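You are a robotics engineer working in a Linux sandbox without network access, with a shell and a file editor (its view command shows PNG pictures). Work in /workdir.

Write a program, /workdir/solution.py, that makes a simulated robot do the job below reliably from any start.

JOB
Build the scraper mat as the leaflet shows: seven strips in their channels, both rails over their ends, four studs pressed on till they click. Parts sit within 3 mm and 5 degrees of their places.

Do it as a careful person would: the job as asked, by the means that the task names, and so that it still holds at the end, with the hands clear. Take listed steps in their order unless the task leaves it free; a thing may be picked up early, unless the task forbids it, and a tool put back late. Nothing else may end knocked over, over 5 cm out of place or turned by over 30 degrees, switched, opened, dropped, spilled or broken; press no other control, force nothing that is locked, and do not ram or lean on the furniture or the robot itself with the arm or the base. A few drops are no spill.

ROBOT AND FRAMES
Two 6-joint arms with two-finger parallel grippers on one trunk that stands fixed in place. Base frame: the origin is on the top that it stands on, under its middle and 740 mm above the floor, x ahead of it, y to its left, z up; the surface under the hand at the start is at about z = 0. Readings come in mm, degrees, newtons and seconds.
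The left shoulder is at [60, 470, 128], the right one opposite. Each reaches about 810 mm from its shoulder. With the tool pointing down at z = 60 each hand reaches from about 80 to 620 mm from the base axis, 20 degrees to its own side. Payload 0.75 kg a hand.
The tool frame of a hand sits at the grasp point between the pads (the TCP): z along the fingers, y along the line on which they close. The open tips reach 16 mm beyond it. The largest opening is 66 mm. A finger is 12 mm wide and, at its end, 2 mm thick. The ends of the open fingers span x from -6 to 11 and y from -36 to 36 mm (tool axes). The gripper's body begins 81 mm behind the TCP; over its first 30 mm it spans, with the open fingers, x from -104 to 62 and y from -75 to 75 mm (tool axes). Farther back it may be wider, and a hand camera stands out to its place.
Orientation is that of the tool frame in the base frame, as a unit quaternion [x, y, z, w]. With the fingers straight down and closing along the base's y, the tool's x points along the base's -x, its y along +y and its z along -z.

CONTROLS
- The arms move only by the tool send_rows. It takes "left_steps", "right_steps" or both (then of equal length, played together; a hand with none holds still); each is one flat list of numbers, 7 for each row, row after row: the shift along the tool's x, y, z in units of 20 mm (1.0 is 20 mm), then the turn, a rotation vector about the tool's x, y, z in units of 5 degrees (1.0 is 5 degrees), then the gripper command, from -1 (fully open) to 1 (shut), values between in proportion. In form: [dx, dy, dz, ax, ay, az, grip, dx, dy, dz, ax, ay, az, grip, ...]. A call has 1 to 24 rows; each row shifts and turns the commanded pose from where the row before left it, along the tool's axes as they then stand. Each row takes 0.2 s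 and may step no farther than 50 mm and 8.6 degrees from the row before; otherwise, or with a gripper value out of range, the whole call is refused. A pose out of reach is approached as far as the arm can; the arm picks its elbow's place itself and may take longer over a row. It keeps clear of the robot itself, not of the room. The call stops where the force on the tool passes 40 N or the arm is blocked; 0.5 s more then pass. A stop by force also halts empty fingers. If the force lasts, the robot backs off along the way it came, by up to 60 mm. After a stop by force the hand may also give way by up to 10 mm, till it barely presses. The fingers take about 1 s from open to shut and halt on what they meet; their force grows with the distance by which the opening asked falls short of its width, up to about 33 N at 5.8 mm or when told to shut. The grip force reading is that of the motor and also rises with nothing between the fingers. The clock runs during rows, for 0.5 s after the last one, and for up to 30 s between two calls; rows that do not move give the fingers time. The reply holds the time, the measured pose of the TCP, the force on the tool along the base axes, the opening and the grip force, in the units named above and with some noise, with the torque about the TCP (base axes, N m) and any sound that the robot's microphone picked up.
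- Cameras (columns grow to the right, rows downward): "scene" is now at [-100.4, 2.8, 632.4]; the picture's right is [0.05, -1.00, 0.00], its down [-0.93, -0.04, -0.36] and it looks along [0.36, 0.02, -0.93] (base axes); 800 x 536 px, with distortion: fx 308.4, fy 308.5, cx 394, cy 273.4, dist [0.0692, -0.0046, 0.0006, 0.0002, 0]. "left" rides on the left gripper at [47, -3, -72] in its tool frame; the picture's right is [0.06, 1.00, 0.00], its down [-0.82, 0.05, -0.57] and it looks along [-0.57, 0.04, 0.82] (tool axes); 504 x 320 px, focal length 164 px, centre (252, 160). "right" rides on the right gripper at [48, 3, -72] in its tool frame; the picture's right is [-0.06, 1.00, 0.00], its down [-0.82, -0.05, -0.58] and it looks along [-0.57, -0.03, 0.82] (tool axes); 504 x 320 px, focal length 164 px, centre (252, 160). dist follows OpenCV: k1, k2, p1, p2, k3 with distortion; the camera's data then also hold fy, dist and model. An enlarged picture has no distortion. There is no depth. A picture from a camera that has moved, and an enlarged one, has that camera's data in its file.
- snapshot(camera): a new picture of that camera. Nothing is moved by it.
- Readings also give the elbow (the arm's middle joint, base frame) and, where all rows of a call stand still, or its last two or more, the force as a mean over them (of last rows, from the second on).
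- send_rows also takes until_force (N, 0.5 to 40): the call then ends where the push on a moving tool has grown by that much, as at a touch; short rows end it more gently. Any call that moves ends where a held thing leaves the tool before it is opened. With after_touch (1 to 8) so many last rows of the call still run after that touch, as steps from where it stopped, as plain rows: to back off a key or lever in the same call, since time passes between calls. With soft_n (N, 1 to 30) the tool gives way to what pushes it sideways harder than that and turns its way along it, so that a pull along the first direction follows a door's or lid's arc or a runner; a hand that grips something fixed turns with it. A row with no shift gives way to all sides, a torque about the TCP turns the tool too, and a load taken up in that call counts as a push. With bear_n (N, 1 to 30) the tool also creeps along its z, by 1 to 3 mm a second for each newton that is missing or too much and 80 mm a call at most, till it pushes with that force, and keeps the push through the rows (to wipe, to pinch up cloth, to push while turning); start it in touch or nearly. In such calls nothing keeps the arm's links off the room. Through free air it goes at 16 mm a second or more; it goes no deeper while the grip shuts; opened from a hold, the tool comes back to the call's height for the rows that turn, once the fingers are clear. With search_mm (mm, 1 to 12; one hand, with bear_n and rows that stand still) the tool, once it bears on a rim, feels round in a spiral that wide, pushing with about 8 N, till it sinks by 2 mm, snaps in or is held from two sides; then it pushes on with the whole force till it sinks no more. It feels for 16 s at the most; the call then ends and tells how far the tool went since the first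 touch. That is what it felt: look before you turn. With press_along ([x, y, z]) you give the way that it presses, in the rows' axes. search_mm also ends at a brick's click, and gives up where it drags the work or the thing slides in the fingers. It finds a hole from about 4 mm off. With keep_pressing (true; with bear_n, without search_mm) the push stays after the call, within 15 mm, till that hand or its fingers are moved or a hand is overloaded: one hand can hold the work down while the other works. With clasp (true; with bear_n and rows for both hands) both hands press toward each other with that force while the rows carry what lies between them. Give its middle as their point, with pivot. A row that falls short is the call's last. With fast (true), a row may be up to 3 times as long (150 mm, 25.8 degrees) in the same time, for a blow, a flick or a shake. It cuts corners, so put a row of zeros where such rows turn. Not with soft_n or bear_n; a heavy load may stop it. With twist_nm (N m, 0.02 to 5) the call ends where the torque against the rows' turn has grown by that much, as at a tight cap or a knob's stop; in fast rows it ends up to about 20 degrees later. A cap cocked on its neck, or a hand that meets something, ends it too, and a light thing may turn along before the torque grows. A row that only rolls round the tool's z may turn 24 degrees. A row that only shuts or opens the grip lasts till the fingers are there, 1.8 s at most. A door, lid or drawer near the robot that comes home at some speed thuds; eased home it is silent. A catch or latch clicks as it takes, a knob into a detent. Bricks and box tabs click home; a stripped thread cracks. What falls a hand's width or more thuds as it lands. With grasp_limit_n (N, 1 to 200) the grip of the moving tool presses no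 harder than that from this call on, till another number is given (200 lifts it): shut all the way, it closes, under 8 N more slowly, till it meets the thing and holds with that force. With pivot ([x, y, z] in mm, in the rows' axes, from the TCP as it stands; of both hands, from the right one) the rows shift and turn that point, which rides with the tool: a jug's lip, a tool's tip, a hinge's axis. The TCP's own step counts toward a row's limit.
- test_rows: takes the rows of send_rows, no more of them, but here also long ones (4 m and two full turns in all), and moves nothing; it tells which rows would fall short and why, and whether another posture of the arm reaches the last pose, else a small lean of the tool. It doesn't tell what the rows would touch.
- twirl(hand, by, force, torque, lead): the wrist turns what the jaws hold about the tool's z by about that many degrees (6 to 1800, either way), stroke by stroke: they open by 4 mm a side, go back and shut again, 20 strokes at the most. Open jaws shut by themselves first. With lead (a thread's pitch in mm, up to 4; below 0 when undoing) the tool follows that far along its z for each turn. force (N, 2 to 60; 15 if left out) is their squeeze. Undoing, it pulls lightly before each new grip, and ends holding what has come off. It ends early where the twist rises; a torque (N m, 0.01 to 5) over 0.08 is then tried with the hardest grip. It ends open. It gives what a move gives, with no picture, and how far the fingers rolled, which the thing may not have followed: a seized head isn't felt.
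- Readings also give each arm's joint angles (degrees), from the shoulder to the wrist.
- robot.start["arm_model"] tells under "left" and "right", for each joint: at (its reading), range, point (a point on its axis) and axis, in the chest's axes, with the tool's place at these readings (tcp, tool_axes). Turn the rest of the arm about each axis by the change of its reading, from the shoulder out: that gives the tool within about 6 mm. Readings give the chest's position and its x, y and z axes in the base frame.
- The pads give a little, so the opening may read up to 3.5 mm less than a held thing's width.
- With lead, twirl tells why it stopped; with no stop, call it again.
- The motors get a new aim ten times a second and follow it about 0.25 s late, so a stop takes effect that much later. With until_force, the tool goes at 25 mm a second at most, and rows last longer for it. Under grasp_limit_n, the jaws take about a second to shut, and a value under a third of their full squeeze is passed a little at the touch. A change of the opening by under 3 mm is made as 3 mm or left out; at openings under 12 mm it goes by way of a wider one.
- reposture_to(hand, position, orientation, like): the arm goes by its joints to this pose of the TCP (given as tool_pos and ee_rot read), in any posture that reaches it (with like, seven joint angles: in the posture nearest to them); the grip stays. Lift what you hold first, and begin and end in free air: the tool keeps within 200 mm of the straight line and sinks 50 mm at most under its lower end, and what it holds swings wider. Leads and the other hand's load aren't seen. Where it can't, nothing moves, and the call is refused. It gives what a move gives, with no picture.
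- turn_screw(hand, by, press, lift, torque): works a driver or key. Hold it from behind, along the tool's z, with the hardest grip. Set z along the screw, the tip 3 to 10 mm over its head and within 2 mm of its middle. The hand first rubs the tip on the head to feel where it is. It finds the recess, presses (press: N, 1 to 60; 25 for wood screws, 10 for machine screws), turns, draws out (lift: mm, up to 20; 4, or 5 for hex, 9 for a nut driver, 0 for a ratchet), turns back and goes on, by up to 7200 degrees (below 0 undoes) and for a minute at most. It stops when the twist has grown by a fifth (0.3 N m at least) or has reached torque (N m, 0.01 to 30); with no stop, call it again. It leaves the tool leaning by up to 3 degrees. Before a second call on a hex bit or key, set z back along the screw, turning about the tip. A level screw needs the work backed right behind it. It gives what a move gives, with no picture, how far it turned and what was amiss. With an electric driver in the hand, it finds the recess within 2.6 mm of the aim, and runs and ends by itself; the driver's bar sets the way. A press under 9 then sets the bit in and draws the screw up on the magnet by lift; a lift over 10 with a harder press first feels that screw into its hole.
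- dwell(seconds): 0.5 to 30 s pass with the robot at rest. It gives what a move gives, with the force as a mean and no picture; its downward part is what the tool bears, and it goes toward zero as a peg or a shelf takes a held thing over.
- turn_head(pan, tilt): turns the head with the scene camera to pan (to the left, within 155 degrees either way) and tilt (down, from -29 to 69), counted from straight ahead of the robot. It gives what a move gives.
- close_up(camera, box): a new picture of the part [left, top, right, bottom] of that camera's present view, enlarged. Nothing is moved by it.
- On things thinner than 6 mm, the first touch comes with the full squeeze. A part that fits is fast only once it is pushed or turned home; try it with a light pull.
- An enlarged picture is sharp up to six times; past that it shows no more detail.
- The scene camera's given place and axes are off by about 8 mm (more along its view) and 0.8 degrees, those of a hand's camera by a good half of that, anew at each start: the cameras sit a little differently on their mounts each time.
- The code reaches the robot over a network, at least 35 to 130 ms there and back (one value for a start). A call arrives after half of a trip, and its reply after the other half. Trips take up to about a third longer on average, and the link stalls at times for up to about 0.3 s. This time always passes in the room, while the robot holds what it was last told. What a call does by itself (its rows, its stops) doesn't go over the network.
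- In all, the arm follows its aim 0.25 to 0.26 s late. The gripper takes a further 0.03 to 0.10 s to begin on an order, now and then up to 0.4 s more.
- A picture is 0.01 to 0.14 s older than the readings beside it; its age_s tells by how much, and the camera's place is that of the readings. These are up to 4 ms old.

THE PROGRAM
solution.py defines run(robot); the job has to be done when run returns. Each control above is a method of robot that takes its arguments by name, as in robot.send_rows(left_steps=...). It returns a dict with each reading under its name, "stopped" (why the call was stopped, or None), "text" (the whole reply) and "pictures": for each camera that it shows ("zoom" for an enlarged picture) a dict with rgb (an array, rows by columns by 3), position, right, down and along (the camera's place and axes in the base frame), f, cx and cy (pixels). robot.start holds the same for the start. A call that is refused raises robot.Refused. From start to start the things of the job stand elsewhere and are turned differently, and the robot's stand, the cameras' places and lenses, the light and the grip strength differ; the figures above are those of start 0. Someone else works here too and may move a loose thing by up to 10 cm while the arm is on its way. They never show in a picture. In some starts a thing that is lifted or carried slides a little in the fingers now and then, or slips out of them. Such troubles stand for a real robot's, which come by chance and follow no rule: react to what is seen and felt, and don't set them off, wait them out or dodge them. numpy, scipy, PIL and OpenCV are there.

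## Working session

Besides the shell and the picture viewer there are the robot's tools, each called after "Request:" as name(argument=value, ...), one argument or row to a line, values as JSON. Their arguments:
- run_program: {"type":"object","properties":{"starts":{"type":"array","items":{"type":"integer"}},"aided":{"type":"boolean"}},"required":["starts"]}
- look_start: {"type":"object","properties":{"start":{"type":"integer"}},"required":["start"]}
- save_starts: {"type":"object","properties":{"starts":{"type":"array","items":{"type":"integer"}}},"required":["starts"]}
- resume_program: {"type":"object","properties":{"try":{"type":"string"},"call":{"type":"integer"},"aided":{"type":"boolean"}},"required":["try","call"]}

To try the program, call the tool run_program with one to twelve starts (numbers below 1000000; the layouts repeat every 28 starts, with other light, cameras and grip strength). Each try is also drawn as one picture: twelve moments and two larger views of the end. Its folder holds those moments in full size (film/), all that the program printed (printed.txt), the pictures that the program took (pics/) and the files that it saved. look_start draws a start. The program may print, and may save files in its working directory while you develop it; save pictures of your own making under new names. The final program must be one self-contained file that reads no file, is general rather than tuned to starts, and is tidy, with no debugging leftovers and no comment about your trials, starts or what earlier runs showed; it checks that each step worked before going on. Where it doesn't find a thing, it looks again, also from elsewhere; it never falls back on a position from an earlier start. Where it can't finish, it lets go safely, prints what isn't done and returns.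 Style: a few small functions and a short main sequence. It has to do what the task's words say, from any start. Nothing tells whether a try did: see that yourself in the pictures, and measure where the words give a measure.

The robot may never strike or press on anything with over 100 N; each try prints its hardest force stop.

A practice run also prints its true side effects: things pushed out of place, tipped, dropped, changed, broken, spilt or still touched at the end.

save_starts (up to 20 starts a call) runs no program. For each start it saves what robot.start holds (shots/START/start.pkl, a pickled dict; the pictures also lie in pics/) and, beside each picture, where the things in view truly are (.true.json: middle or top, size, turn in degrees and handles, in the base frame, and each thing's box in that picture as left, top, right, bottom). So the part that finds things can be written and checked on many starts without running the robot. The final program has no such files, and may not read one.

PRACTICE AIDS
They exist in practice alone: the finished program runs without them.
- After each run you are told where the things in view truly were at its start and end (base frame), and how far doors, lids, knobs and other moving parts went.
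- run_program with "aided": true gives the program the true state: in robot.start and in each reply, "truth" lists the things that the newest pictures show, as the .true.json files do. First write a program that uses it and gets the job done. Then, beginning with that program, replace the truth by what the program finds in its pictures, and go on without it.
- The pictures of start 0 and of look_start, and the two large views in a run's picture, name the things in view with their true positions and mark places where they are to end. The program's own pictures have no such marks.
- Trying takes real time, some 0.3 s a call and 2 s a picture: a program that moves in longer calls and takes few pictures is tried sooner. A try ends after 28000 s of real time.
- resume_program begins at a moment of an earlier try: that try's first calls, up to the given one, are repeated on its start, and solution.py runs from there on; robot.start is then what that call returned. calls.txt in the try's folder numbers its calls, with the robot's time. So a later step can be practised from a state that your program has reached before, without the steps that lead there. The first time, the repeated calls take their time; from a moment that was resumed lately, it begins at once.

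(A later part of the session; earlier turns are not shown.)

```bash
cd /workdir; cat src/b_find.py
```

```text
# ---------------------------------------------------------------- finding things

# Brightness, redness and blueness against the table's, how much they vary, and the patch that has them.
COLOURS = {"bed": ((-1.2, -0.05, 0.17), (0.45, 0.15, 0.1), (250, 300, 10)),
           "leaflet": ((0.3, -0.02, 0.09), (0.45, 0.15, 0.05), (40, 420, 0)),
           "green": ((-0.9, -0.43, 0.02), (0.6, 0.18, 0.2), (180, 22, 16)),
           "red": ((-1.0, 0.8, -0.38), (0.6, 0.3, 0.25), (180, 22, 16)),
           "brush": ((-1.4, -0.03, 0.13), (0.45, 0.15, 0.1), (180, 22, 16)),
           "grey": ((-0.6, -0.03, 0.14), (0.25, 0.15, 0.06), (180, 22, 16)),
           "rail": ((0.15, -0.02, 0.11), (0.4, 0.15, 0.045), (300, 28, 8)),
           "stud": ((-0.5, 0.18, -1.2), (0.6, 0.25, 0.45), (20, 20, 8))}
CELL = 4.0
TABLE = np.stack(np.meshgrid(np.arange(-140, 760, CELL), np.arange(-860, 860, CELL), [0.0],
                             indexing="ij"), -1)[:, :, 0]


def tints(view, points):
    return np.log(view.sample(view.project(points))) @ TINTS.T


def table_tint(view):
    """The table's colour in this picture: the commonest among the lighter and warmer ones."""
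    middle = TABLE[50:180:2, 70:-70:2]
    seen = tints(view, middle)[view.shows(middle)]
    seen = seen[seen[:, 0] > np.percentile(seen[:, 0], 30)]
    return np.median(seen[seen[:, 2] < np.percentile(seen[:, 2], 70)], 0)


def likeness(view, kind, points):
    colour, spread, _ = COLOURS[kind]
    return np.exp(-0.5 * np.square((tints(view, points) - table_tint(view) - colour) / spread).sum(-1))


def candidates(view, kind, known):
    """Poses, the best first, where a patch of this kind's colour and size shows."""
    length, width, height = COLOURS[kind][2]
    points = TABLE + [0, 0, height]
    free = view.shows(points) & (np.hypot(points[..., 0] - 60, abs(points[..., 1]) - 380) < 720)
    solids = view.solids + [solid for thing in known for solid in thing.solids()]
    free[free] = ~hidden(view.pose[:3, 3], points[free], solids)
    alike = (likeness(view, kind, points) * free).astype(np.float32)
    metal = likeness(view, "rail", TABLE + [0, 0, 6]).astype(np.float32)
    span = int(np.hypot(length, width) / 2 / CELL) + 8
    grid = np.stack(np.mgrid[-span:span + 1, -span:span + 1, 0:1], -1)[:, :, 0] * CELL
    turns = {"stud": [0], "bed": range(-45, 45, 3), "leaflet": range(-30, 30, 2)}.get(kind, range(-90, 90, 3))
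    scores = []
    for turn in turns:
        x, y, _ = np.moveaxis(apply(pose(rz=-turn), grid), -1, 0)
        out = np.maximum(abs(x - (kind == "leaflet") * length / 2) - length / 2, abs(y) - width / 2)
        inside, around = out < 0, (out > 8) & (out < 20) & ((x < length) | (kind != "leaflet"))
        score = cv2.filter2D(alike, -1, inside / inside.sum() - around / around.sum())
        if kind in STRIPS:
            tabs = (abs(abs(x) - 105) < 9) & (abs(y) < 10)
            score *= 0.5 + np.minimum(0.5, cv2.filter2D(metal, -1, tabs / tabs.sum()))
        scores.append(score)
    best, which = np.max(scores, 0), np.argmax(scores, 0)
    peaks = np.argwhere((best == ndimage.maximum_filter(best, 9)) & (best > 0.3))
    return [pose(*TABLE[i, j], rz=turns[which[i, j]]) for i, j in sorted(peaks, key=lambda p: -best[tuple(p)])[:8]]


def refit(thing, views, others, spread, tries=40):
    """Moves the thing to where the pictures show it. Gives the shares of its ends and sides that they bear out."""
    move, match, _ = align([(view, view.edges([thing], others)) for view in views], thing.pose, np.array(spread), tries)
    thing.pose = move @ thing.pose
    return match


def sliding(mm, degrees):
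    """The spread of something that stays flat on its support."""
    return [mm, mm, 0.01, 0.01, 0.01, degrees]


def apart(kind, a, b):
    """The farthest that any point of such a thing lies apart at two poses."""
    points = outline(kind)[:, :3] * (kind != "stud")
    return norm(apply(a, points) - apply(b, points), axis=1).max()


def lies_there(thing, view, others, within):
    """Whether the picture shows the thing where it is thought to be."""
    seen = Thing(thing.kind, thing.pose, thing.on_bed)
    match = refit(seen, [view], [other for other in others if other is not thing], sliding(2, 0.7))
    return match.min() > 0.55 and apart(thing.kind, seen.pose, thing.pose) < within


class Head:
    """The scene camera. Its errors are measured on the bed, whose shape is known."""

    def __init__(self, robot):
        self.robot, self.error = robot, np.eye(4)

    def turn(self, pan=0, tilt=60):
        self.robot.turn_head(pan=pan, tilt=tilt)
        self.lens = self.robot.snapshot(camera="scene")["pictures"]["scene"]

    def view(self, points=None):
        """A new picture: the whole view, or enlarged round these points."""
        lens = self.lens
        size = np.array(lens["rgb"].shape[1::-1])
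        middle, half = size / 2, size / 2
        if points is not None:
            seen = apply(inv(View(lens).given @ self.error), points)
            matrix = np.array([[lens["f"], 0, lens["cx"]], [0, lens["f"], lens["cy"]], [0, 0, 1]])
            uv = cv2.projectPoints(seen, np.zeros(3), np.zeros(3), matrix, lens.get("dist"))[0][:, 0]
            half = half * np.clip(((np.ptp(uv, axis=0) + 30) / size).max(), 1 / 6, 1)
            middle = np.clip((uv.min(0) + uv.max(0)) / 2, half, size - half)
        box = [int(v) for v in np.r_[middle - half, middle + half]]
        view = View(self.robot.close_up(camera="scene", box=box)["pictures"]["zoom"])
        view.pose = view.given @ self.error
        return view

    def close_up(self, thing):
        return self.view(apply(thing.pose, outline(thing.kind)[:, :3]))

    def find_bed(self):
        for place in candidates(self.view(), "bed", []):
            bed = Thing("bed", place)
            view = self.close_up(bed)
            refit(bed, [view], [], sliding(6, 2), 100)
            for _ in range(2):
                if refit(bed, [view], [], [5, 5, 8, 0.8, 0.8, 0.8]).min() < 0.7:
                    break
                view.pose = level(bed.pose) @ inv(bed.pose) @ view.pose
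                bed.pose = level(bed.pose)
            else:
                self.error = inv(view.given) @ view.pose
                return bed

    def search(self, whole, kind, count, known):
        """Up to so many things of this kind that are not yet known."""
        found = []
        for place in candidates(whole, kind, known) if count > 0 else ():
            thing = Thing(kind, place)
            if len(found) == count or any(norm(t.pose[:2, 3] - place[:2, 3]) < 16 for t in known + found):
                continue
            if refit(thing, [whole], known + found, sliding(8, 2), 100).min() > 0.45:
                if refit(thing, [self.close_up(thing)], known + found, sliding(2, 0.7)).min() > 0.5:
                    found.append(thing)
        return found
```

```bash
cd /workdir; cat src/c_arm.py
```

```text
# ---------------------------------------------------------------- arms

JOINTS = [0, 1, 3, 4, 5, 6]
TIPS = pose(4, 0, 16)                                   # the hand's frame in the tool's
RAISED = pose(z=50)                                     # how high above its place a part is carried
PLAY = np.array([0.14, 1.03, 0.33, 0.1, 0.14, 0.1])     # how far friction holds each joint back
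GIVE = np.array([0, 0.0124, 0.0145, 0.03, 0.03, 0])     # how soft the joints are
FULL_SPAN = 590                                         # from shoulder to wrist, with some bend left
BODY = np.array([(x, y, z) for x, y in ((-108, 35), (-108, -35), (58, 35), (58, -35), (-35, 75), (-35, -75),
                                        (35, 75), (35, -75)) for z in (-97, -127)]
                + [(x, y, z) for x, y, z in ((20, 30, -40), (-20, 30, -40), (20, -30, -40), (-20, -30, -40), (55, 0, -80))])
UNKNOWN = np.diag(np.square([2, 2, 2, 3, 3, 3, 2, 2, 2, 0.4, 0.4, 0.4, 10, 10, 2, 0.25, 0.25, 0.8] + [0] * 6))
BLUR = np.diag(np.square([0.2, 0.2, 0.2, 0.06, 0.06, 0.06]))      # what a picture can't resolve
SLIDE = np.diag(np.square([1.5, 0.1, 0.6, 0.2, 1.5, 0.1]))        # how a part may shift in the fingers


class Trouble(Exception):
    """A step has not worked."""


def carried(T):
    """Takes a small move along a frame's axes to the same move along its parent's."""
    R = T[:3, :3]
    return np.block([[R, np.cross(T[:3, 3], R.T).T * np.pi / 180], [np.zeros((3, 3)), R]])


class Arm:
    """One arm. Its poses are those of the hand as the hand's camera finds it, not as it reads."""

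    def __init__(self, robot, side):
        self.robot, self.side, self.readings = robot, side, robot.start
        model, chest = robot.start["arm_model"][side], np.array(robot.start["chest position"])
        self.zero, self.range, points, axes = (np.array(model[k])[JOINTS] for k in ("at", "range", "point", "axis"))
        self.points, self.axes = points + chest, axes / norm(axes, axis=1, keepdims=True)
        self.rest = frame(model["tool_axes"], model["tcp"] + chest)
        self.shoulder = self.points[1]
        self.home = pose(300, self.shoulder[1], 280) @ DOWN
        self.mount = inv(self.tool(self.joints) @ TIPS) @ View(robot.start["pictures"][side]).given
        self.error = np.zeros(18)       # of the joints' zeros, of the hand on the wrist, of the arm's stand
        self.doubt = UNKNOWN.copy()     # of these, and of the held part's pose in the fingers
        self.sag, self.slack = np.array([0, 1.3, 0.3, 0, 0, 0]), np.zeros(6)
        self.plan, self.aim = self.joints, None
        self.opening, self.held, self.grip, self.clicked = 66.0, None, None, False
        self.seed = self.solve(self.home, self.plan)

    @property
    def joints(self):
        return np.array(self.readings[self.side + "_joint angles"])[JOINTS]

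    @property
    def gap(self):
        return self.readings[self.side + "_finger_gap"]

    def tool(self, q, rates=False):
        """The tool's pose at these joint readings, and if asked how each joint moves it."""
        T, screws = np.eye(4), []
        for axis, point, angle in zip(self.axes, self.points, np.radians(q - self.zero)):
            screws.append([T[:3, :3] @ axis, apply(T, point)])
            step = np.eye(4)
            step[:3, :3] = cv2.Rodrigues(axis * angle)[0]
            step[:3, 3] = point - step[:3, :3] @ point
            T = T @ step
        T = T @ self.rest
        axes, points = np.transpose(screws, (1, 0, 2))
        return (T, carried(inv(T)) @ np.c_[np.cross(points, axes) * np.pi / 180, axes].T) if rates else T

    def hand(self, q=None):
        q = self.joints if q is None else q
        return pose(*self.error[12:]) @ self.tool(q + self.error[:6]) @ TIPS @ pose(*self.error[6:12])

    def solve(self, hand, q):
        """The joint readings, near q, that put the hand at this pose."""
        wanted = inv(pose(*self.error[12:])) @ hand @ inv(TIPS @ pose(*self.error[6:12]))
        q = q + self.error[:6]
        for _ in range(60):
            T, rates = self.tool(q, True)
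            step = np.linalg.solve(rates.T @ rates + 1e-4 * np.eye(6), rates.T @ six(inv(T) @ wanted))
            q = q + step * min(1, 12 / abs(step).max())
            if abs(step).max() < 0.01:
                break
        q[5] = (q[5] + 180) % 360 - 180
        return q - self.error[:6]

    def span(self, hand):
        return norm(apply(hand, (0, 0, -216)) - self.shoulder)

    def strain(self, hand, things):
        """How awkward it is to come down to this pose; infinite where it can't be done."""
        span = self.span(RAISED @ hand)
        room = clearance(apply(hand, BODY), things).min() if span < FULL_SPAN else 0
        if room < 8:
            return np.inf
        q = self.solve(hand, self.seed)
        if min(*(q - self.range[:, 0]), *(self.range[:, 1] - q), q[4] - 15) < 8:
            return np.inf
        return (max(0, span - 540) / 25) ** 2 + (q[5] / 100) ** 2 + (max(0, 30 - room) / 10) ** 2

    def command(self, q):
        """The pose to command for these joint readings: each joint is led by its sag and its play."""
        lead = self.slack * PLAY - self.sag
        lead[1] += (0.23 * self.slack[1] - 0.47) * (norm(self.tool(q)[:2, 3] - self.shoulder[:2]) - 450) / 150
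        return self.tool(q + lead)

    def anchor(self, hand):
        """Goes there by the joints, which also sets the commanded pose afresh."""
        plan = self.solve(hand, self.plan)
        aim = self.command(plan)
        self.readings = self.robot.reposture_to(hand=self.side, position=aim[:3, 3].tolist(),
                                                orientation=Rotation.from_matrix(aim[:3, :3]).as_quat().tolist())
        self.plan, self.aim = plan, aim
        self.settle()

    def row(self, q):
        """The row that takes the arm to q."""
        self.slack = np.clip(self.slack + (q - self.plan) / 0.04, -1, 1)
        aim = self.command(q)
        step = six(inv(self.aim) @ aim) / [20, 20, 20, 5, 5, 5]
        self.plan, self.aim = q, aim
        return [*step.tolist(), 1 - self.opening / 33]

    def send(self, rows, **options):
        for i in range(0, len(rows), 24):
            self.readings = self.robot.send_rows(**{self.side + "_steps": sum(rows[i:i + 24], [])}, **options)
            self.clicked |= any(sound in self.readings["text"] for sound in ("snap", "click"))
            if self.held:
                self.held.pose = self.hand() @ self.grip
            if self.readings["stopped"]:
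                self.plan, self.slack, self.aim = self.joints, np.zeros(6), self.tool(self.joints)
                raise Trouble(self.readings["stopped"])

    def path(self, poses, step):
        """The joint readings along straight lines through these poses."""
        path = [self.plan]
        for hand in poses:
            first, last = path[-1], self.solve(hand, path[-1])
            start = self.hand(first)
            way = six(inv(start) @ hand)
            count = int(max(norm(way[:3]) / step, norm(way[3:]) / min(5, step / 2), abs(last - first).max() / 5) + 1)
            for share in np.arange(1, count + 1) / count:
                share += 0.3 * (share * share * (3 - 2 * share) - share)
                q = first + share * (last - first)
                between = self.hand(q)
                between[:3, 3] = start[:3, 3] + share * (hand[:3, 3] - start[:3, 3])
                path.append(self.solve(between, q))
        return path[1:]

    def move(self, *poses, step=22):
        way = six(inv(self.hand(self.plan)) @ poses[-1])
        self.doubt += UNKNOWN * min(0.01, norm(way * [1, 1, 1, 2, 2, 2]) / 30000)
        self.send([self.row(q) for q in self.path(poses, step)])

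    def travel(self, goal, things):
        """Goes to a pose above the work by the route that keeps best clear of the tall things."""
        points = BODY if self.held is None else np.vstack([BODY, apply(self.grip, outline(self.held.kind)[::4, :3])])
        tall = [thing for thing in things if thing.kind in ("robot", "leaflet")]
        start, routes = self.hand(self.plan), [[goal]]
        for x, y in ((280, 0.5), (340, 0.7)):
            hubs = [frame(T[:3, :3].T, (x, y * self.shoulder[1], min(start[2, 3], goal[2, 3]))) for T in (start, goal)]
            routes += [[hubs[0], goal], [hubs[1], goal], [*hubs, goal]]

        def risk(route):
            rooms = [clearance(apply(self.hand(q), points), tall).min() for q in self.path(route, 22)]
            return len(rooms) + np.square(np.maximum(0, 35 - np.array(rooms))).sum() / 10

        self.move(*min(routes, key=risk))
        self.settle()

    def push(self, base, newtons):
        """Presses straight down: each joint is led from its place by as much as that force bends it."""
        T, rates = self.tool(base, True)
        goal = base - newtons * GIVE * (T[2, :3] @ rates[:3])
        count = int(abs(goal - self.plan).max() / (0.15 if newtons else 0.6)) + 1
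        self.send([self.row(q) for q in np.linspace(self.plan, goal, count + 1)[1:]])

    def withdraw(self):
        """Rises from wherever a mishap has left the arm."""
        with suppress(Trouble, self.robot.Refused):
            hand = self.hand()
            self.move(pose(z=max(10, 85 - hand[2, 3])) @ hand, step=10)
            self.anchor(self.hand())

    def settle(self):
        """In free air: takes the place where the arm has come to rest as that of its command."""
        self.sag = self.sag + self.joints - self.plan
        self.plan = self.joints

    def reach(self, hand, within=1.0, step=22):
        """Goes to a pose in free air and corrects till it is there."""
        for _ in range(5):
            self.move(hand, step=step)
            if self.readings[self.side + "_force"][2] > 16 and self.hand()[2, 3] > hand[2, 3] + 3:
                raise Trouble("something is in the way")
            self.settle()
            if norm(six(inv(hand) @ self.hand()) * [1, 1, 1, 1, 1.5, 1.5]) < within:
                break

    def fingers(self, opening):
        self.opening = opening
        self.send([self.row(self.plan)])

    def grips(self, thing):
        return -4 < self.gap - SIZES[thing.kind][0] < 2

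    def rise(self):
        self.move(RAISED @ self.hand(), step=10)
        self.settle()

    def let_go(self):
        self.held, self.plan, self.slack = None, self.joints, np.zeros(6)
        self.fingers(self.gap + 10)
        self.settle()
        self.rise()

    def view(self, enlarged=False):
        box = [126, 90, 378, 250] if enlarged else [0, 0, 504, 320]
        return self.attach(View(self.robot.close_up(camera=self.side, box=box)["pictures"]["zoom"]))

    def attach(self, view):
        """Puts the hand's picture, and the part in the hand, where the hand is now known to be."""
        hand = self.hand()
        view.pose, view.solids = hand @ self.mount, [(hand, solid) for solid in finger_solids(self.gap)]
        if self.held:
            self.held.pose = hand @ self.grip
        return view

    def solids(self):
        return [(self.hand(), solid) for solid in finger_solids(self.gap) + [block(83, 75, -200, -85, (-25, 0))]]

    def find_fingers(self):
        """Measures how the camera sits on the hand, from pictures of the fingers at several openings."""
        sightings = []
        for opening in (66, 38, 14):
            self.fingers(opening)
            view, edges = self.view(True), finger_edges(self.gap)
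            view.pose = self.mount
            sightings.append((view, edges[view.shows(edges[:, :3])]))
        for _ in range(2):
            move, match, _ = align(sightings, np.eye(4), np.array([5, 5, 5, 0.4, 0.4, 0.4]), 300)
            self.mount = inv(move) @ self.mount
            for view, _ in sightings:
                view.pose = self.mount
        return match.min() > 0.6

    def rates(self):
        """How the errors move the hand along its own axes."""
        joints = carried(inv(TIPS)) @ self.tool(self.joints + self.error[:6], True)[1]
        return np.hstack([joints, np.eye(6), carried(inv(self.hand())), np.zeros((6, 6))])

    def learn(self, view, edges, pivot, rates, tries):
        """One step of a Kalman filter on the errors; rates tell how they move the edges about the pivot."""
        doubt = rates @ self.doubt @ rates.T + BLUR
        spread = 1.5 * np.sqrt(np.diag(doubt)) + [1, 1, 1, 0.3, 0.3, 0.3]
        move, match, firm = align([(view, edges)], pivot, spread, tries)
        shift = six(inv(pivot) @ move @ pivot)
        if match.mean() < 0.5 or abs(shift / spread).max() > 4:
            return np.zeros(2)
        told = firm - np.diag(1 / spread ** 2)
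        gain = self.doubt @ rates.T @ inv(told @ doubt + np.eye(6))
        change = gain @ firm @ shift
        self.error, self.doubt = self.error + change[:18], self.doubt - gain @ told @ rates @ self.doubt
        if self.held:
            self.grip = self.grip @ pose(*change[18:])
        return match

    def look(self, marks, others):
        """Finds the hand's true pose from the things in its picture. Gives the picture."""
        view = self.view()
        self.doubt[6:12, 6:12] += BLUR
        for tries in (200, 1):
            edges = view.edges(marks, others)
            if len(edges) > 10 and not self.learn(view, edges, self.hand(), -self.rates(), tries).any():
                self.doubt += 0.02 * UNKNOWN
                raise Trouble("the hand's camera doesn't show what it should")
            self.attach(view)
        return view

    def take(self, thing, hold):
        """The closing fingers have centred the thing and set it straight between them."""
        self.held = thing
        self.grip = inv(hold) @ pose(*six(hold @ inv(self.hand()) @ thing.pose) * [1, 0, 1, 0, 1, 0])
        self.doubt[18:], self.doubt[:, 18:] = 0, 0
        self.doubt[18:, 18:] = 0.3 ** 2 * np.eye(6)

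    def watch_part(self, view, above, others):
        """Finds how the part now sits in the fingers, in the hand's picture and in one from above."""
        for slide in (SLIDE, 16 * SLIDE):
            self.doubt[18:, 18:] += slide
            matches = []
            for picture in (view, above):
                above.solids = self.solids()
                rates = np.eye(6, 24, 18) + (picture is above) * carried(inv(self.grip)) @ self.rates()
                matches.append(self.learn(picture, picture.edges([self.held], others), self.held.pose, rates, 100))
                self.attach(view)
            if np.max(matches, 0).min() > 0.6:
                return
        raise Trouble("the part doesn't show in the fingers")
```

```bash
cd /workdir; cat src/d_plan.py
```

```text
# ---------------------------------------------------------------- planning

PARTS = {"green": 1, "red": 2, "brush": 2, "grey": 2, "rail": 2, "stud": 4}
# The width between the fingers, how high their tips take the part, and its height.
SIZES = {"rail": (32, 3.5, 8), "stud": (20, 5, 12), **{kind: (22, 12, 22) for kind in STRIPS}}
RELAY = 5.0     # the cost of laying a part down on the way


@dataclass
class Carry:
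    """An arm takes a thing from where it lies to a goal."""
    cost: float
    arm: Arm = None
    thing: Thing = None
    lean: float = 0
    tilt: float = 0
    source: np.ndarray = None
    goal: np.ndarray = None


def grasp(kind, lean, tilt=0):
    """The hand's pose in the part's frame: it leans along the part, and may tilt across it to keep off a wall."""
    return pose(z=SIZES[kind][1], rx=tilt) @ pose(ry=lean) @ DOWN


def finger_room(hand, opening, things):
    backs = [(x * (5 + 0.37 * h), y * (opening / 2 + 1.4 + 0.43 * h), -h) for x, y, h in product((1, -1), (1, -1), (0, 10, 20))]
    return clearance(apply(hand, backs), things).min()


def best_way_round(arm, kind, lean, place, things, tilts=(0,)):
    """A part is the same when turned; gives the least cost of holding it at this place, with its pose and the tilt."""
    options = []
    for turn, tilt in product(range(0, 360, 20 if kind == "stud" else 180), tilts):
        hand = place @ pose(rz=turn) @ grasp(kind, lean, tilt)
        cost = arm.strain(hand, things)
        if cost < np.inf:
            cost += (max(0, 3 - finger_room(hand, SIZES[kind][0] + 10, things)) / 4) ** 2
        options.append((cost + (lean / 22) ** 2 + (tilt / 8) ** 2, place @ pose(rz=turn), tilt))
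    return min(options, key=lambda option: option[0])


def cheapest(carries):
    return min(carries, key=lambda carry: carry.cost)


def best_carry(arm, thing, goal, things):
    others = [other for other in things if other is not thing]
    carries = [Carry(np.inf)]
    tilts = (0, 8, -8, 15, -15) if thing.kind in STRIPS else (0,)
    for lean in (0, 12, -12, 24, -24, 34, -34, 44):
        if 2 * (lean / 22) ** 2 < min(carry.cost for carry in carries):
            taking, source, tilt = best_way_round(arm, thing.kind, lean, thing.pose, others, tilts)
            if taking < np.inf:
                placing, end, _ = best_way_round(arm, thing.kind, lean, goal, others)
                carries.append(Carry(taking + placing, arm, thing, lean, tilt, source, end))
    return cheapest(carries)


def free_spots(thing, things):
    """The roomiest places on the table between the two arms."""
    others = [other for other in things if other is not thing]
    points = outline(thing.kind)[::2, :3] * [1, 1, 0] + [0, 0, 3]
    spots = [pose(x, y, rz=turn) for x in range(110, 400, 20) for y in range(-160, 161, 20)
             for turn in ([0] if thing.kind == "stud" else range(0, 180, 30))]
    rooms = [clearance(apply(spot, points), others).min() for spot in spots]
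    ranked = sorted(zip(rooms, spots), key=lambda r: norm(r[1][:2, 3] - (130, 0)) / 10 - min(r[0], 35))
    chosen = []
    for room, spot in ranked:
        if room > 10 and all(norm(spot[:2, 3] - other[:2, 3]) > 50 for other in chosen):
            chosen.append(spot)
    return chosen[:3]


def next_carry(arms, parts, goal, things):
    """The best carry of one of these parts to the goal, or else to a spot from where it is easier."""
    options = [(carry.cost, carry) for part in parts for arm in arms for carry in [best_carry(arm, part, goal, things)]]
    if min(cost for cost, _ in options) > RELAY:
        for part in parts:
            others = [other for other in things if other is not part]
            for spot in free_spots(part, things):
                first = cheapest(best_carry(arm, part, spot, things) for arm in arms)
                second = cheapest(best_carry(arm, Thing(part.kind, spot), goal, others) for arm in arms)
                options.append((max(first.cost, second.cost) + RELAY, first))
    cost, carry = min(options, key=lambda option: option[0])
    if cost == np.inf:
        raise Trouble("no arm reaches it")
    return carry
```

```bash
cd /workdir; cat src/e_job.py
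```

```text
# ---------------------------------------------------------------- the job

STEPS = ([(STRIPS[abs(k)], pose(0, PITCH * k, CHANNEL_FLOOR)) for k in (0, 1, -1, 2, -2, 3, -3)]
         + [("rail", pose(x, 0, BED_TOP, rz=90)) for x in (PIN_X, -PIN_X)]
         + [("stud", pose(x, y, RAIL_TOP)) for x, y in PINS])
ASKEW = [3, 3, 8, 6, 3, 1.5]        # how far off a part may lie that hasn't gone into its place
SPIRAL = [pose(r * np.cos(a), r * np.sin(a)) for r, a in zip(np.linspace(1, 3, 18), np.arange(18) * np.pi / 4)]


class Scene:
    """What is known of the table."""

    def __init__(self, robot):
        self.head, self.stand = Head(robot), Thing("robot", pose())
        self.head.turn()
        self.bed, self.above = self.head.find_bed(), None
        self.fitted, self.loose = [], []
        if not self.bed:
            raise Trouble("the bed isn't to be seen")

    @property
    def mat(self):
        return [self.bed] + self.fitted

    @property
    def things(self):
        return self.mat + self.loose + [self.stand]

    def marks(self, arm):
        """What the hand can take its bearings from."""
        return self.mat + [t for t in self.loose if t.kind in PARTS and t is not arm.held and not t.on_bed]

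    def follow_bed(self, arm=None):
        """The bed isn't fixed: finds it again, and moves what lies on it along. Gives the picture."""
        view = self.head.close_up(self.bed)
        view.solids = arm.solids() if arm else []
        seen = Thing("bed", self.bed.pose)
        if refit(seen, [view], self.things, sliding(2, 0.5)).mean() > 0.6:
            move = seen.pose @ inv(self.bed.pose)
            for thing in self.mat + [t for t in self.loose if t.on_bed]:
                thing.pose = move @ thing.pose
        elif not arm:
            raise Trouble("the bed has moved")
        return view

    def shows_in_place(self, part):
        self.above = self.follow_bed()
        return lies_there(part, self.above, self.things, 2.5)

    def survey(self):
        """Checks where everything lies, and searches for what is missing."""
        self.above, whole = self.follow_bed(), self.head.view()
        for thing in list(self.loose):
            if thing.on_bed:
                found = refit(thing, [self.above], self.things, ASKEW, 200).min() > 0.5
            else:
                found = lies_there(thing, whole, self.things, 3)
            if not found:
                self.loose.remove(thing)
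        for kind, count in {"leaflet": 1, **PARTS}.items():
            self.loose += self.head.search(whole, kind, count - sum(t.kind == kind for t in self.things), self.things)


def aim_at(scene, arm, thing):
    """Finds the hand's place, and that of the thing under it."""
    view = arm.look(scene.marks(arm) + [thing] * thing.on_bed, scene.things)
    views, spread = ([view, scene.above], ASKEW) if thing.on_bed else ([view], sliding(2, 0.5))
    if refit(thing, views, scene.things, spread)[1] < 0.5:
        raise Trouble(f"the {thing.kind} is no longer there")


def pick(scene, carry):
    arm, thing = carry.arm, carry.thing
    width, tips, height = SIZES[thing.kind]
    hold = grasp(thing.kind, carry.lean, carry.tilt)
    thing.pose = carry.source
    room = finger_room(thing.pose @ hold, width + 11, [other for other in scene.things if other is not thing])
    arm.opening = width + 11 + np.clip(room - 4, 0, 10)
    arm.travel(pose(z=72 - tips) @ thing.pose @ hold, scene.things)
    aim_at(scene, arm, thing)
    arm.reach(pose(z=height - tips + 8) @ thing.pose @ hold, 2.5)
    aim_at(scene, arm, thing)
    arm.reach(thing.pose @ hold, 1.5, 5)
    arm.fingers(0)
    if not arm.grips(thing):
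        raise Trouble("the grasp has missed")
    arm.take(thing, grasp(thing.kind, carry.lean))
    arm.rise()


def sight(scene, arm, bed_hidden=False):
    """Measures afresh where the bed, the hand and the part in it are."""
    above = scene.follow_bed(arm)
    arm.watch_part(arm.view() if bed_hidden else arm.look(scene.mat, scene.things), above, scene.things)


def put_down(scene, arm, spot):
    thing = arm.held
    with suppress(Trouble):
        arm.watch_part(arm.look(scene.marks(arm), scene.things), scene.head.close_up(thing), scene.things)
    arm.reach(pose(z=8) @ spot @ inv(arm.grip), 3, 10)
    arm.move(pose(z=-2) @ spot @ inv(arm.grip), step=4)
    arm.let_go()
    thing.pose, thing.on_bed = spot, bool(spot[2, 3] > 1)


def lay_strip(scene, arm, place, turn):
    """Sets one corner into the channel, slides it home against the walls and lays the strip flat."""
    side = np.sign(arm.shoulder[1])

    def at(end, wall, depth, pitch, roll):
        corner = pose(115.8 - end, side * (12.6 - wall), BED_TOP - CHANNEL_FLOOR - depth)
        tilted = corner @ pose(ry=pitch) @ pose(rx=-side * roll) @ pose(-115, -side * 12, 0)
        return scene.bed.pose @ place @ tilted @ turn @ inv(arm.grip)

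    arm.reach(at(4, 5, -10, 2, 12), 2, 10)
    sight(scene, arm)
    arm.reach(at(4, 5, -6, 2, 12), 1.2)
    for stage in ((4, 5, 6, 2, 12), (-3, 5, 6.5, 2, 12), (-3, 5, 6.5, 0, 12), (-2, -2.5, 7, 0, 12), (-1, -1.5, 8, 0, 0)):
        arm.move(at(*stage), step=4)


def thread_on(scene, arm, place, turn):
    """Lowers a rail or a stud over the pins, feeling round where it comes to stand on them."""
    def at(height, shift=pose()):
        return pose(z=height - place[2, 3]) @ scene.bed.pose @ place @ shift @ turn @ inv(arm.grip)

    def on_pins():
        return arm.held.pose[2, 3] < PIN_TOP - 2.5

    arm.reach(at(PIN_TOP + 10), 2, 10)
    for _ in range(3):
        for within in (1, 0.8):
            sight(scene, arm, arm.held.kind == "rail")
            arm.reach(at(PIN_TOP + 3), within)
        arm.move(at(PIN_TOP - 3), step=2)
        arm.move(at(16), step=3)
        for i in range(0, len(SPIRAL), 3):
            if not on_pins():
                arm.move(*[at(17, shift) for shift in SPIRAL[i:i + 3]], step=2)
        if on_pins():
            return
        arm.move(at(PIN_TOP + 10), step=4)
        arm.settle()
    raise Trouble("it doesn't go over the pins")


def press(arm, stud, lean):
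    """Presses a stud with the shut fingertips, harder and harder, till it clicks."""
    arm.opening, arm.clicked = 0, False
    for _ in range(3):
        tips = stud.pose @ pose(-4 * np.sign(lean), 0, 14, ry=lean) @ DOWN
        arm.reach(pose(z=14) @ tips, 2, 10)
        arm.fingers(0)
        arm.reach(pose(z=6) @ tips, 1)
        arm.move(pose(z=-5) @ tips, step=2)
        base = arm.joints
        try:
            for newtons in range(10, 44, 3):
                if not arm.clicked:
                    arm.push(base, newtons)
            arm.push(base, 0)
            arm.rise()
        except Trouble:
            arm.withdraw()
        if arm.clicked:
            return
    raise Trouble("the stud doesn't click")


def raised_end(scene, rail, place):
    """Where one end of a rail still stands on its pin while the other has gone down, if it does."""
    ends = [scene.bed.pose @ place @ pose(x) for x in (PIN_Y, -PIN_Y)]
    holes = apply(rail.pose, [(PIN_Y, 0, 0), (-PIN_Y, 0, 0)])
    low, high = sorted(((holes[norm(holes - end[:3, 3], axis=1).argmin()] - end[:3, 3], end) for end in ends),
                       key=lambda pair: pair[0][2])
    if low[0][2] < 8 and norm(low[0][:2]) < 5 and norm(high[0][:2]) < 8:
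        return high[1]


def coax_rail(scene, arms, rail, end):
    """Rocks the raised end of a rail between the open fingers, till it drops over its pin."""
    raised = Thing("rail", pose(z=PIN_TOP - BED_TOP - 1) @ end)
    carry = cheapest(best_carry(arm, raised, raised.pose, [t for t in scene.things if t is not rail]) for arm in arms)
    arm, cage = carry.arm, carry.source @ grasp("rail", carry.lean)
    arm.opening = 44
    arm.travel(RAISED @ cage, scene.things)
    arm.look(scene.mat + [rail], scene.things)
    arm.reach(cage, 1.5, 5)
    arm.move(*[cage @ pose(y=y) for y in (10, -10, 0)], step=1.5)
    arm.rise()


def assemble(scene, carry, place):
    """Carries a part to its place on the bed and fits it there."""
    arm, part = carry.arm, carry.thing
    turn = inv(scene.bed.pose @ place) @ carry.goal
    inward = 0.4 * (scene.bed.pose[:2, 3] - carry.goal[:2, 3]) * (part.kind == "rail")      # for a good view
    arm.travel(pose(*inward) @ RAISED @ carry.goal @ inv(arm.grip), scene.things)
    part.on_bed = True
    sight(scene, arm)
    (lay_strip if part.kind in STRIPS else thread_on)(scene, arm, place, turn)
    arm.let_go()
    part.pose = scene.bed.pose @ place @ turn
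    if part.kind == "stud":
        press(arm, part, carry.lean)


def recover(scene, arm, source):
    """After a mishap: lays a part that is still held back where it came from."""
    arm.withdraw()
    if arm.held and arm.grips(arm.held):
        arm.travel(RAISED @ source @ inv(arm.grip), scene.things)
        put_down(scene, arm, source)
    arm.held = None


def attempt(scene, arms, kind, place):
    """One go at a step. Gives the part if it was brought to its place."""
    parts = [thing for thing in scene.loose if thing.kind == kind]
    if not parts:
        raise Trouble("it isn't to be found")
    parts = [part for part in parts if part.on_bed] or parts
    end = raised_end(scene, parts[0], place) if kind == "rail" else None
    if end is not None:
        coax_rail(scene, arms, parts[0], end)
        parts[0].pose = scene.bed.pose @ place
        return parts[0]
    carry = next_carry(arms, parts, scene.bed.pose @ place, scene.things)
    try:
        pick(scene, carry)
        if carry.goal[2, 3] > 1:
            assemble(scene, carry, place)
            return carry.thing
        carry.arm.travel(RAISED @ carry.goal @ inv(carry.arm.grip), scene.things)
        put_down(scene, carry.arm, carry.goal)
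    except Trouble as trouble:
        print(f"{kind}: {trouble}; trying again")
        recover(scene, carry.arm, carry.source)


def park(arms, things):
    for arm in arms:
        if norm(arm.hand()[:3, 3] - arm.home[:3, 3]) > 60:
            arm.travel(arm.home, things)


def do_step(scene, arms, kind, place):
    for _ in range(7):
        scene.survey()
        part = attempt(scene, arms, kind, place)
        park(arms, scene.things)
        if part and scene.shows_in_place(part):
            scene.loose.remove(part)
            scene.fitted.append(part)
            return
    raise Trouble("it doesn't go into its place")


def run(robot):
    arms = [Arm(robot, side) for side in ("left", "right")]
    for arm in arms:
        arm.anchor(arm.home)
        if not arm.find_fingers(): say('FINGERS FAILED')
    scene = Scene(robot)
    try:
        for kind, place in STEPS:
            do_step(scene, arms, kind, place)
    except Trouble as trouble:
        print(f"Not done from the {kind} on: {trouble}")
```

```bash
cd /workdir; cat dev/hook.py; cat dev/rp.py; cat dev/sum.sh; ls runs | tail -15; ls runs/017_start112 | head; ls runs/017_start112/pics | head -5;  ls runs/017_start112/pics | wc -l; du -sh runs; df -h . | tail -1
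```

```text
# ======================= development only
import pickle,time as _t,json as _j
np.set_printoptions(precision=1,suppress=True,linewidth=220)
LOG=[];NPIC=[0];CALL=[0]
def say(*a):
    with open('log.txt','a') as f: print(f'[{CALL[0]}]',*a,file=f)
class Rec:
    def __init__(s,robot): s.robot=robot;s.start=robot.start;s.Refused=robot.Refused
    def __getattr__(s,n):
        def f(**k):
            try: r=getattr(s.robot,n)(**k)
            except Exception as e: say('REFUSED',n,e);raise
            CALL[0]+=1
            if r.get('stopped'): say('STOPPED',r['stopped'])
            for l in r.get('text','').split('\n'):
                if l.strip() and 'joints allow' not in l and 'stops so far' not in l and not l.startswith(('left_','right_','clock','chest','head pan')) and n in('send_rows','dwell','reposture_to'): say('TEXT',l[:300])
            return r
        return f
_vi=View.__init__
def _v(s,*a,**k): _vi(s,*a,**k);s.call=CALL[0]
View.__init__=_v
def trace(name,show,after=None):
    f=globals()[name]
    def g(*a,**k):
        say(name.upper(),*show(*a))
        try: r=f(*a,**k)
        except Trouble as t: say('TROUBLE in',name,t);raise
        if after: say(name.upper(),'->',*after(r,*a))
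        return r
    globals()[name]=g
def onbed(sc,t): return six(inv(sc.bed.pose)@t.pose)
trace('pick',lambda sc,c:(c.arm.side,c.thing.kind,c.lean,c.tilt,'cost %.1f'%c.cost,six(c.source),six(c.goal)),lambda r,sc,c:(six(grasp(c.thing.kind,c.lean)@c.arm.grip),))
trace('sight',lambda *a:(),lambda r,sc,arm,*a:(onbed(sc,arm.held),'grip',six(DOWN@arm.grip)))
trace('put_down',lambda sc,arm,spot:(six(spot),))
trace('lay_strip',lambda *a:(),lambda r,sc,arm,*a:(onbed(sc,arm.held),))
trace('thread_on',lambda *a:(),lambda r,sc,arm,*a:(onbed(sc,arm.held),))
trace('press',lambda *a:(),lambda *a:('done',))
trace('coax_rail',lambda sc,arms,rail,end:(onbed(sc,rail),end[:3,3]))
trace('recover',lambda *a:())
trace('do_step',lambda sc,arms,kind,place:(kind,place[:2,3]),lambda *a:('ok',))
_ff=Arm.find_fingers
def _f(s):
    m=s.mount;r=_ff(s);say('FINGERS',s.side,r,six(m@inv(s.mount)));return r
Arm.find_fingers=_f
_push=Arm.push
def _p(s,base,n):
    try: _push(s,base,n)
    finally: say('PUSH',n,np.array(s.readings[s.side+'_force']),s.hand()[:3,3],'CLICK'*s.clicked)
Arm.push=_p
_sip=Scene.shows_in_place
def _si(s,part):
    r=_sip(s,part);say('SEATED',part.kind,r);return r
Scene.shows_in_place=_si
_send=Arm.send
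def _s(s,rows,**k):
    try: _send(s,rows,**k)
    finally:
        LOG.append(dict(side=s.side,call=CALL[0],plan=s.plan,q=s.joints,cmd=s.plan-s.sag+s.slack*PLAY,slack=s.slack,F=s.readings[s.side+'_force'],M=s.readings[s.side+'_torque'],rates=s.tool(s.joints,True),hand=s.hand(),held=s.held and s.held.kind))
        d=s.hand()@inv(s.hand(s.plan))
        say(' ',s.side[0],len(rows),'at',s.hand()[:3,3],'off',s.hand()[:3,3]-s.hand(s.plan)[:3,3],six(d)[3:],'dq',np.array2string(s.joints-s.plan,precision=2),'F',np.array(s.readings[s.side+'_force']),'gap',s.gap,s.readings[s.side+'_gripper_force'],'t',s.readings['clock'])
Arm.send=_s
_learn=Arm.learn
def _l(s,view,edges,pivot,rates,tries):
    h=s.hand();g=s.grip;m=_learn(s,view,edges,pivot,rates,tries)
    say('  learn',s.side[0],tries,'match %.2f %.2f'%tuple(m),len(edges),'shift',s.hand()[:3,3]-h[:3,3],np.array2string(six(s.hand()@inv(h))[3:],precision=2),'' if not s.held else six(inv(g)@s.grip))
    return m
Arm.learn=_l
EV=[]
def th(ts): return [(t.kind,t.pose.copy(),t.on_bed) for t in ts]
def state(s): return dict(side=s.side,q=s.joints,gap=s.gap,mount=s.mount,error=s.error.copy(),doubt=s.doubt.copy(),grip=s.grip,held=s.held and th([s.held])[0],call=CALL[0])
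_look=Arm.look
def _lk(s,marks,others):
    EV.append(dict(state(s),what='look',marks=th(marks),others=th([t for t in others if t not in marks and t is not s.held])));return _look(s,marks,others)
Arm.look=_lk
_watch=Arm.watch_part
def _w(s,view,above,others):
    EV.append(dict(state(s),what='watch',above=above.pose,others=th([t for t in others if t is not s.held])));return _watch(s,view,above,others)
Arm.watch_part=_w
_refit=refit
def refit(thing,views,others,spread,tries=40):
    T=thing.pose;m=_refit(thing,views,others,spread,tries)
    say('  refit',thing.kind,'match %.2f %.2f'%tuple(m),'moved',np.array2string(six(inv(T)@thing.pose),precision=2),'at',six(thing.pose))
    EV.append(dict(what='refit',call=CALL[0],kind=thing.kind,pose=T,on_bed=thing.on_bed,views=[(v.call,v.pose,v.solids) for v in views],others=th([t for t in others if t is not thing]),spread=spread,tries=tries))
    return m
_run=run
def run(robot):
    del STEPS[:FIRST]
    try: _run(Rec(robot))
    finally: pickle.dump(LOG,open('log.pkl','wb'));pickle.dump(EV,open('ev.pkl','wb'))
import sys;sys.path.insert(0,'/workdir/dev')
from dbg import *
exec(''.join(open(f'/workdir/src/{n}.py').read() for n in('a_geom','b_find','c_arm')))
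COL=[(255,0,255),(0,255,255),(255,80,0),(255,80,0),(255,0,0),(0,255,0),(0,0,255),(0,160,255)]
def draw(view,edges,k=1,text=''):
    im=cv2.resize((255*(view.rgb[:,:,::-1]/255.)**.7).astype(np.uint8),None,fx=k,fy=k,interpolation=cv2.INTER_CUBIC)
    if len(edges):
        r,n=probe(view,edges,np.eye(4),5);ok=abs(n[:,10])<1.5
        for (u,v),o in zip(view.project(edges[:,:3]),ok): cv2.circle(im,(int(((u+.5)*k-.5)*16),int(((v+.5)*k-.5)*16)),10 if k==1 else 16,(0,255,0) if o else (255,0,255),-1,cv2.LINE_AA,4)
    cv2.putText(im,text,(5,im.shape[0]-8),0,.6,(0,255,255));return im
def pic(run,n):
    calls=[int(l.split()[0]) for l in open(run+'/calls.txt') if 'close_up' in l or 'snapshot' in l]
    files=sorted((f for f in glob.glob(f'{run}/pics/*.png') if '/000_' not in f),key=lambda f:int(os.path.basename(f).split('_')[0]))
    return View(load_pic(files[calls.index(n)]))
def things(l): return [Thing(*t) for t in l]
class R: pass
def arm_at(run,ev):
    s=int(run.split('start')[1].strip('/'))%28
    r=R();r.start=pickle.load(open(f'/workdir/shots/{s}/start.pkl','rb'));a=Arm(r,ev['side'])
    a.readings=dict(a.readings);q=np.zeros(7);q[JOINTS]=ev['q'];a.readings[a.side+'_joint angles']=q;a.readings[a.side+'_finger_gap']=ev['gap']
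    a.mount,a.error,a.doubt,a.grip=ev['mount'],ev['error'].copy(),ev['doubt'].copy(),ev['grip'];a.held=ev['held'] and Thing(*ev['held'])
    return a
def events(run): return pickle.load(open(run+'/ev.pkl','rb'))
def show_look(run,call,k=2):
    ev=[e for e in events(run) if e['what']=='look' and e['call']==call-1][0];a=arm_at(run,ev);v=pic(run,call);a.view=lambda:a.attach(v)
    marks=things(ev['marks']);others=marks+things(ev['others'])+([a.held] if a.held else [])
    try: a.look(marks,others)
    except Trouble: pass
    return draw(v,v.edges(marks,others),k,f'look {call}')
def show_bed(run,call,k=1):
    ev=[e for e in events(run) if e['what']=='watch' and e['call']==call+1][0];a=arm_at(run,ev);v=pic(run,call);v.pose=ev['above'];v.solids=a.solids()
    ts=things(ev['others']);mat=[t for t in ts if t.on_bed or t.kind=='bed']
    return draw(v,v.edges(mat,ts+[a.held]),k,f'bed {call}')
#!/bin/sh
# summary of runs: sh dev/sum.sh 016
for d in runs/$1_*; do echo "== $d $(grep -c 'DO_STEP -> ok' $d/log.txt) steps"; grep -E "FINGERS .* False|TROUBLE|SEATED .* False|COAX|STOPPED|REFUSED|heard: [^s]" $d/log.txt | grep -v "PUSH 0" | cut -c1-130; done
016_start108
016_start109
016_start110
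017_start111
017_start112
017_start113
017_start114
017_start115
017_start116
017_start117
017_start118
017_start119
017_start120
017_start121
017_start122
calls.txt
ev.pkl
film
film.png
log.pkl
log.txt
pics
printed.txt
solution.py
000_left.json
000_left.png
000_right.json
000_right.png
000_scene.json
354
2.5G	runs
/dev/vda        252G  4.0G   78G   5% /
```

```bash
cd /workdir; sh dev/sum.sh 017 | cut -c1-220 | head -150
```

```text
== runs/017_start111 0 steps
[42] STOPPED stopped in row 4 (right hand): the held thing left the tool; the commanded pose is now the measured one
[47] TROUBLE in do_step it isn't to be found
== runs/017_start112 12 steps
[205] TROUBLE in pick the grey is no longer there
[268] SEATED rail False
[270] COAX_RAIL [111.   -0.2  18.9  -2.1  -2.4 -89.4] [ 411.9 -102.8   12. ]
[565] STOPPED stopped in row 2 (right hand): the force on the tool passed its limit at 42 N (the readings are from after the stop)
[585] STOPPED stopped in row 2 (right hand): the force on the tool passed its limit at 41 N (the readings are from after the stop)
[587] TROUBLE in press the stud doesn't click
[592] TROUBLE in do_step it isn't to be found
== runs/017_start113 8 steps
[283] SEATED rail False
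[285] COAX_RAIL [110.5  -0.4  18.9  -2.2  -2.4 -89.4] [ 445.2 -117.1   12. ]
[351] SEATED rail False
[353] TROUBLE in do_step it isn't to be found
== runs/017_start114 13 steps
[62] TROUBLE in pick the green is no longer there
[334] SEATED rail False
[337] COAX_RAIL [110.2  -0.2  19.   -2.   -2.5 -89.3] [453.2 -52.1  12. ]
[428] STOPPED stopped in row 2 (left hand): the force on the tool passed its limit at 40 N (the readings are from after the stop);
[547] STOPPED stopped in row 3 (right hand): the force on the tool passed its limit at 40 N (the readings are from after the stop)
== runs/017_start115 2 steps
[124] SEATED red False
[138] STOPPED stopped in row 1 (left hand): the held thing left the tool; the commanded pose is now the measured one
[145] TROUBLE in pick the red is no longer there
[152] TROUBLE in do_step it isn't to be found
== runs/017_start116 12 steps
[262] STOPPED stopped in row 5 (right hand): the held thing left the tool; the commanded pose is now the measured one
[262] TROUBLE in pick stopped in row 5 (right hand): the held thing left the tool; the commanded pose is now the measured one
[370] SEATED rail False
[372] COAX_RAIL [-108.4    0.7   19.3    2.    -1.8   90.2] [231.9 237.   12. ]
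[388] TROUBLE in pick the hand's camera doesn't show what it should
[454] STOPPED stopped in row 8 (right hand): the held thing left the tool; the commanded pose is now the measured one
[454] TEXT heard: thud
[463] TROUBLE in pick the stud is no longer there
[544] STOPPED stopped in row 2 (left hand): the force on the tool passed its limit at 41 N (the readings are from after the stop);
[564] STOPPED stopped in row 2 (left hand): the force on the tool passed its limit at 41 N (the readings are from after the stop);
[566] TROUBLE in press the stud doesn't click
[698] TROUBLE in do_step it isn't to be found
== runs/017_start117 13 steps
[89] STOPPED stopped in row 6 (left hand): the held thing left the tool; the commanded pose is now the measured one
[89] TROUBLE in pick stopped in row 6 (left hand): the held thing left the tool; the commanded pose is now the measured one
[178] SEATED brush False
[235] SEATED brush False
[271] STOPPED stopped in row 1 (left hand): the held thing left the tool; the commanded pose is now the measured one
[361] SEATED rail False
[363] COAX_RAIL [109.8   0.2  15.9   0.2  -2.6 -89.8] [451.1 -34.8  12. ]
[412] SEATED rail False
[414] COAX_RAIL [-109.     0.7   19.7    2.    -1.9   90.3] [232.  240.5  12. ]
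== runs/017_start118 10 steps
[176] STOPPED stopped in row 8 (left hand): the held thing left the tool; the commanded pose is now the measured one
[423] TROUBLE in pick the hand's camera doesn't show what it should
[430] TROUBLE in pick the hand's camera doesn't show what it should
[437] TROUBLE in pick the hand's camera doesn't show what it should
[444] TROUBLE in pick the hand's camera doesn't show what it should
[454] TROUBLE in pick the hand's camera doesn't show what it should
[461] TROUBLE in pick the hand's camera doesn't show what it should
[468] TROUBLE in pick the hand's camera doesn't show what it should
[471] TROUBLE in do_step it doesn't go into its place
== runs/017_start119 13 steps
[299] STOPPED stopped in row 6 (right hand): the held thing left the tool; the commanded pose is now the measured one
[299] TROUBLE in pick stopped in row 6 (right hand): the held thing left the tool; the commanded pose is now the measured one
[384] SEATED rail False
[386] COAX_RAIL [-109.3    0.7   20.     2.1   -2.1   90.4] [235.6 243.6  12. ]
== runs/017_start120 9 steps
[209] SEATED brush False
[437] STOPPED stopped in row 2 (left hand): the force on the tool passed its limit at 40 N (the readings are from after the stop);
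[459] STOPPED stopped in row 2 (left hand): the force on the tool passed its limit at 42 N (the readings are from after the stop);
[461] TROUBLE in press the stud doesn't click
[470] TROUBLE in pick the stud is no longer there
[479] TROUBLE in pick the stud is no longer there
[488] TROUBLE in pick the stud is no longer there
[497] TROUBLE in pick the stud is no longer there
[506] TROUBLE in pick the stud is no longer there
[515] TROUBLE in pick the stud is no longer there
[519] TROUBLE in do_step it doesn't go into its place
== runs/017_start121 11 steps
[38] TROUBLE in pick the green is no longer there
[68] SEATED green False
[94] SEATED green False
[124] SEATED green False
[152] SEATED green False
[250] STOPPED stopped in row 1 (left hand): the held thing left the tool; the commanded pose is now the measured one
[454] SEATED rail False
[456] COAX_RAIL [-108.2    0.6   18.7    1.4   -1.9   89.8] [234.8 139.4  12. ]
[548] STOPPED stopped in row 3 (left hand): the force on the tool passed its limit at 40 N (the readings are from after the stop);
[599] STOPPED stopped in row 3 (right hand): the force on the tool passed its limit at 40 N (the readings are from after the stop)
[632] TROUBLE in sight the part doesn't show in the fingers
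[633] STOPPED stopped in row 1 (right hand): the held thing left the tool; the commanded pose is now the measured one
[650] TROUBLE in sight the hand's camera doesn't show what it should
[677] TROUBLE in sight the hand's camera doesn't show what it should
[709] TROUBLE in sight the hand's camera doesn't show what it should
[735] TROUBLE in sight the hand's camera doesn't show what it should
[764] TROUBLE in sight the hand's camera doesn't show what it should
[793] TROUBLE in sight the hand's camera doesn't show what it should
[805] TROUBLE in do_step it doesn't go into its place
== runs/017_start122 6 steps
[194] SEATED brush False
[291] STOPPED stopped in row 9 (right hand): the held thing left the tool; the commanded pose is now the measured one
[296] TROUBLE in do_step it isn't to be found
```

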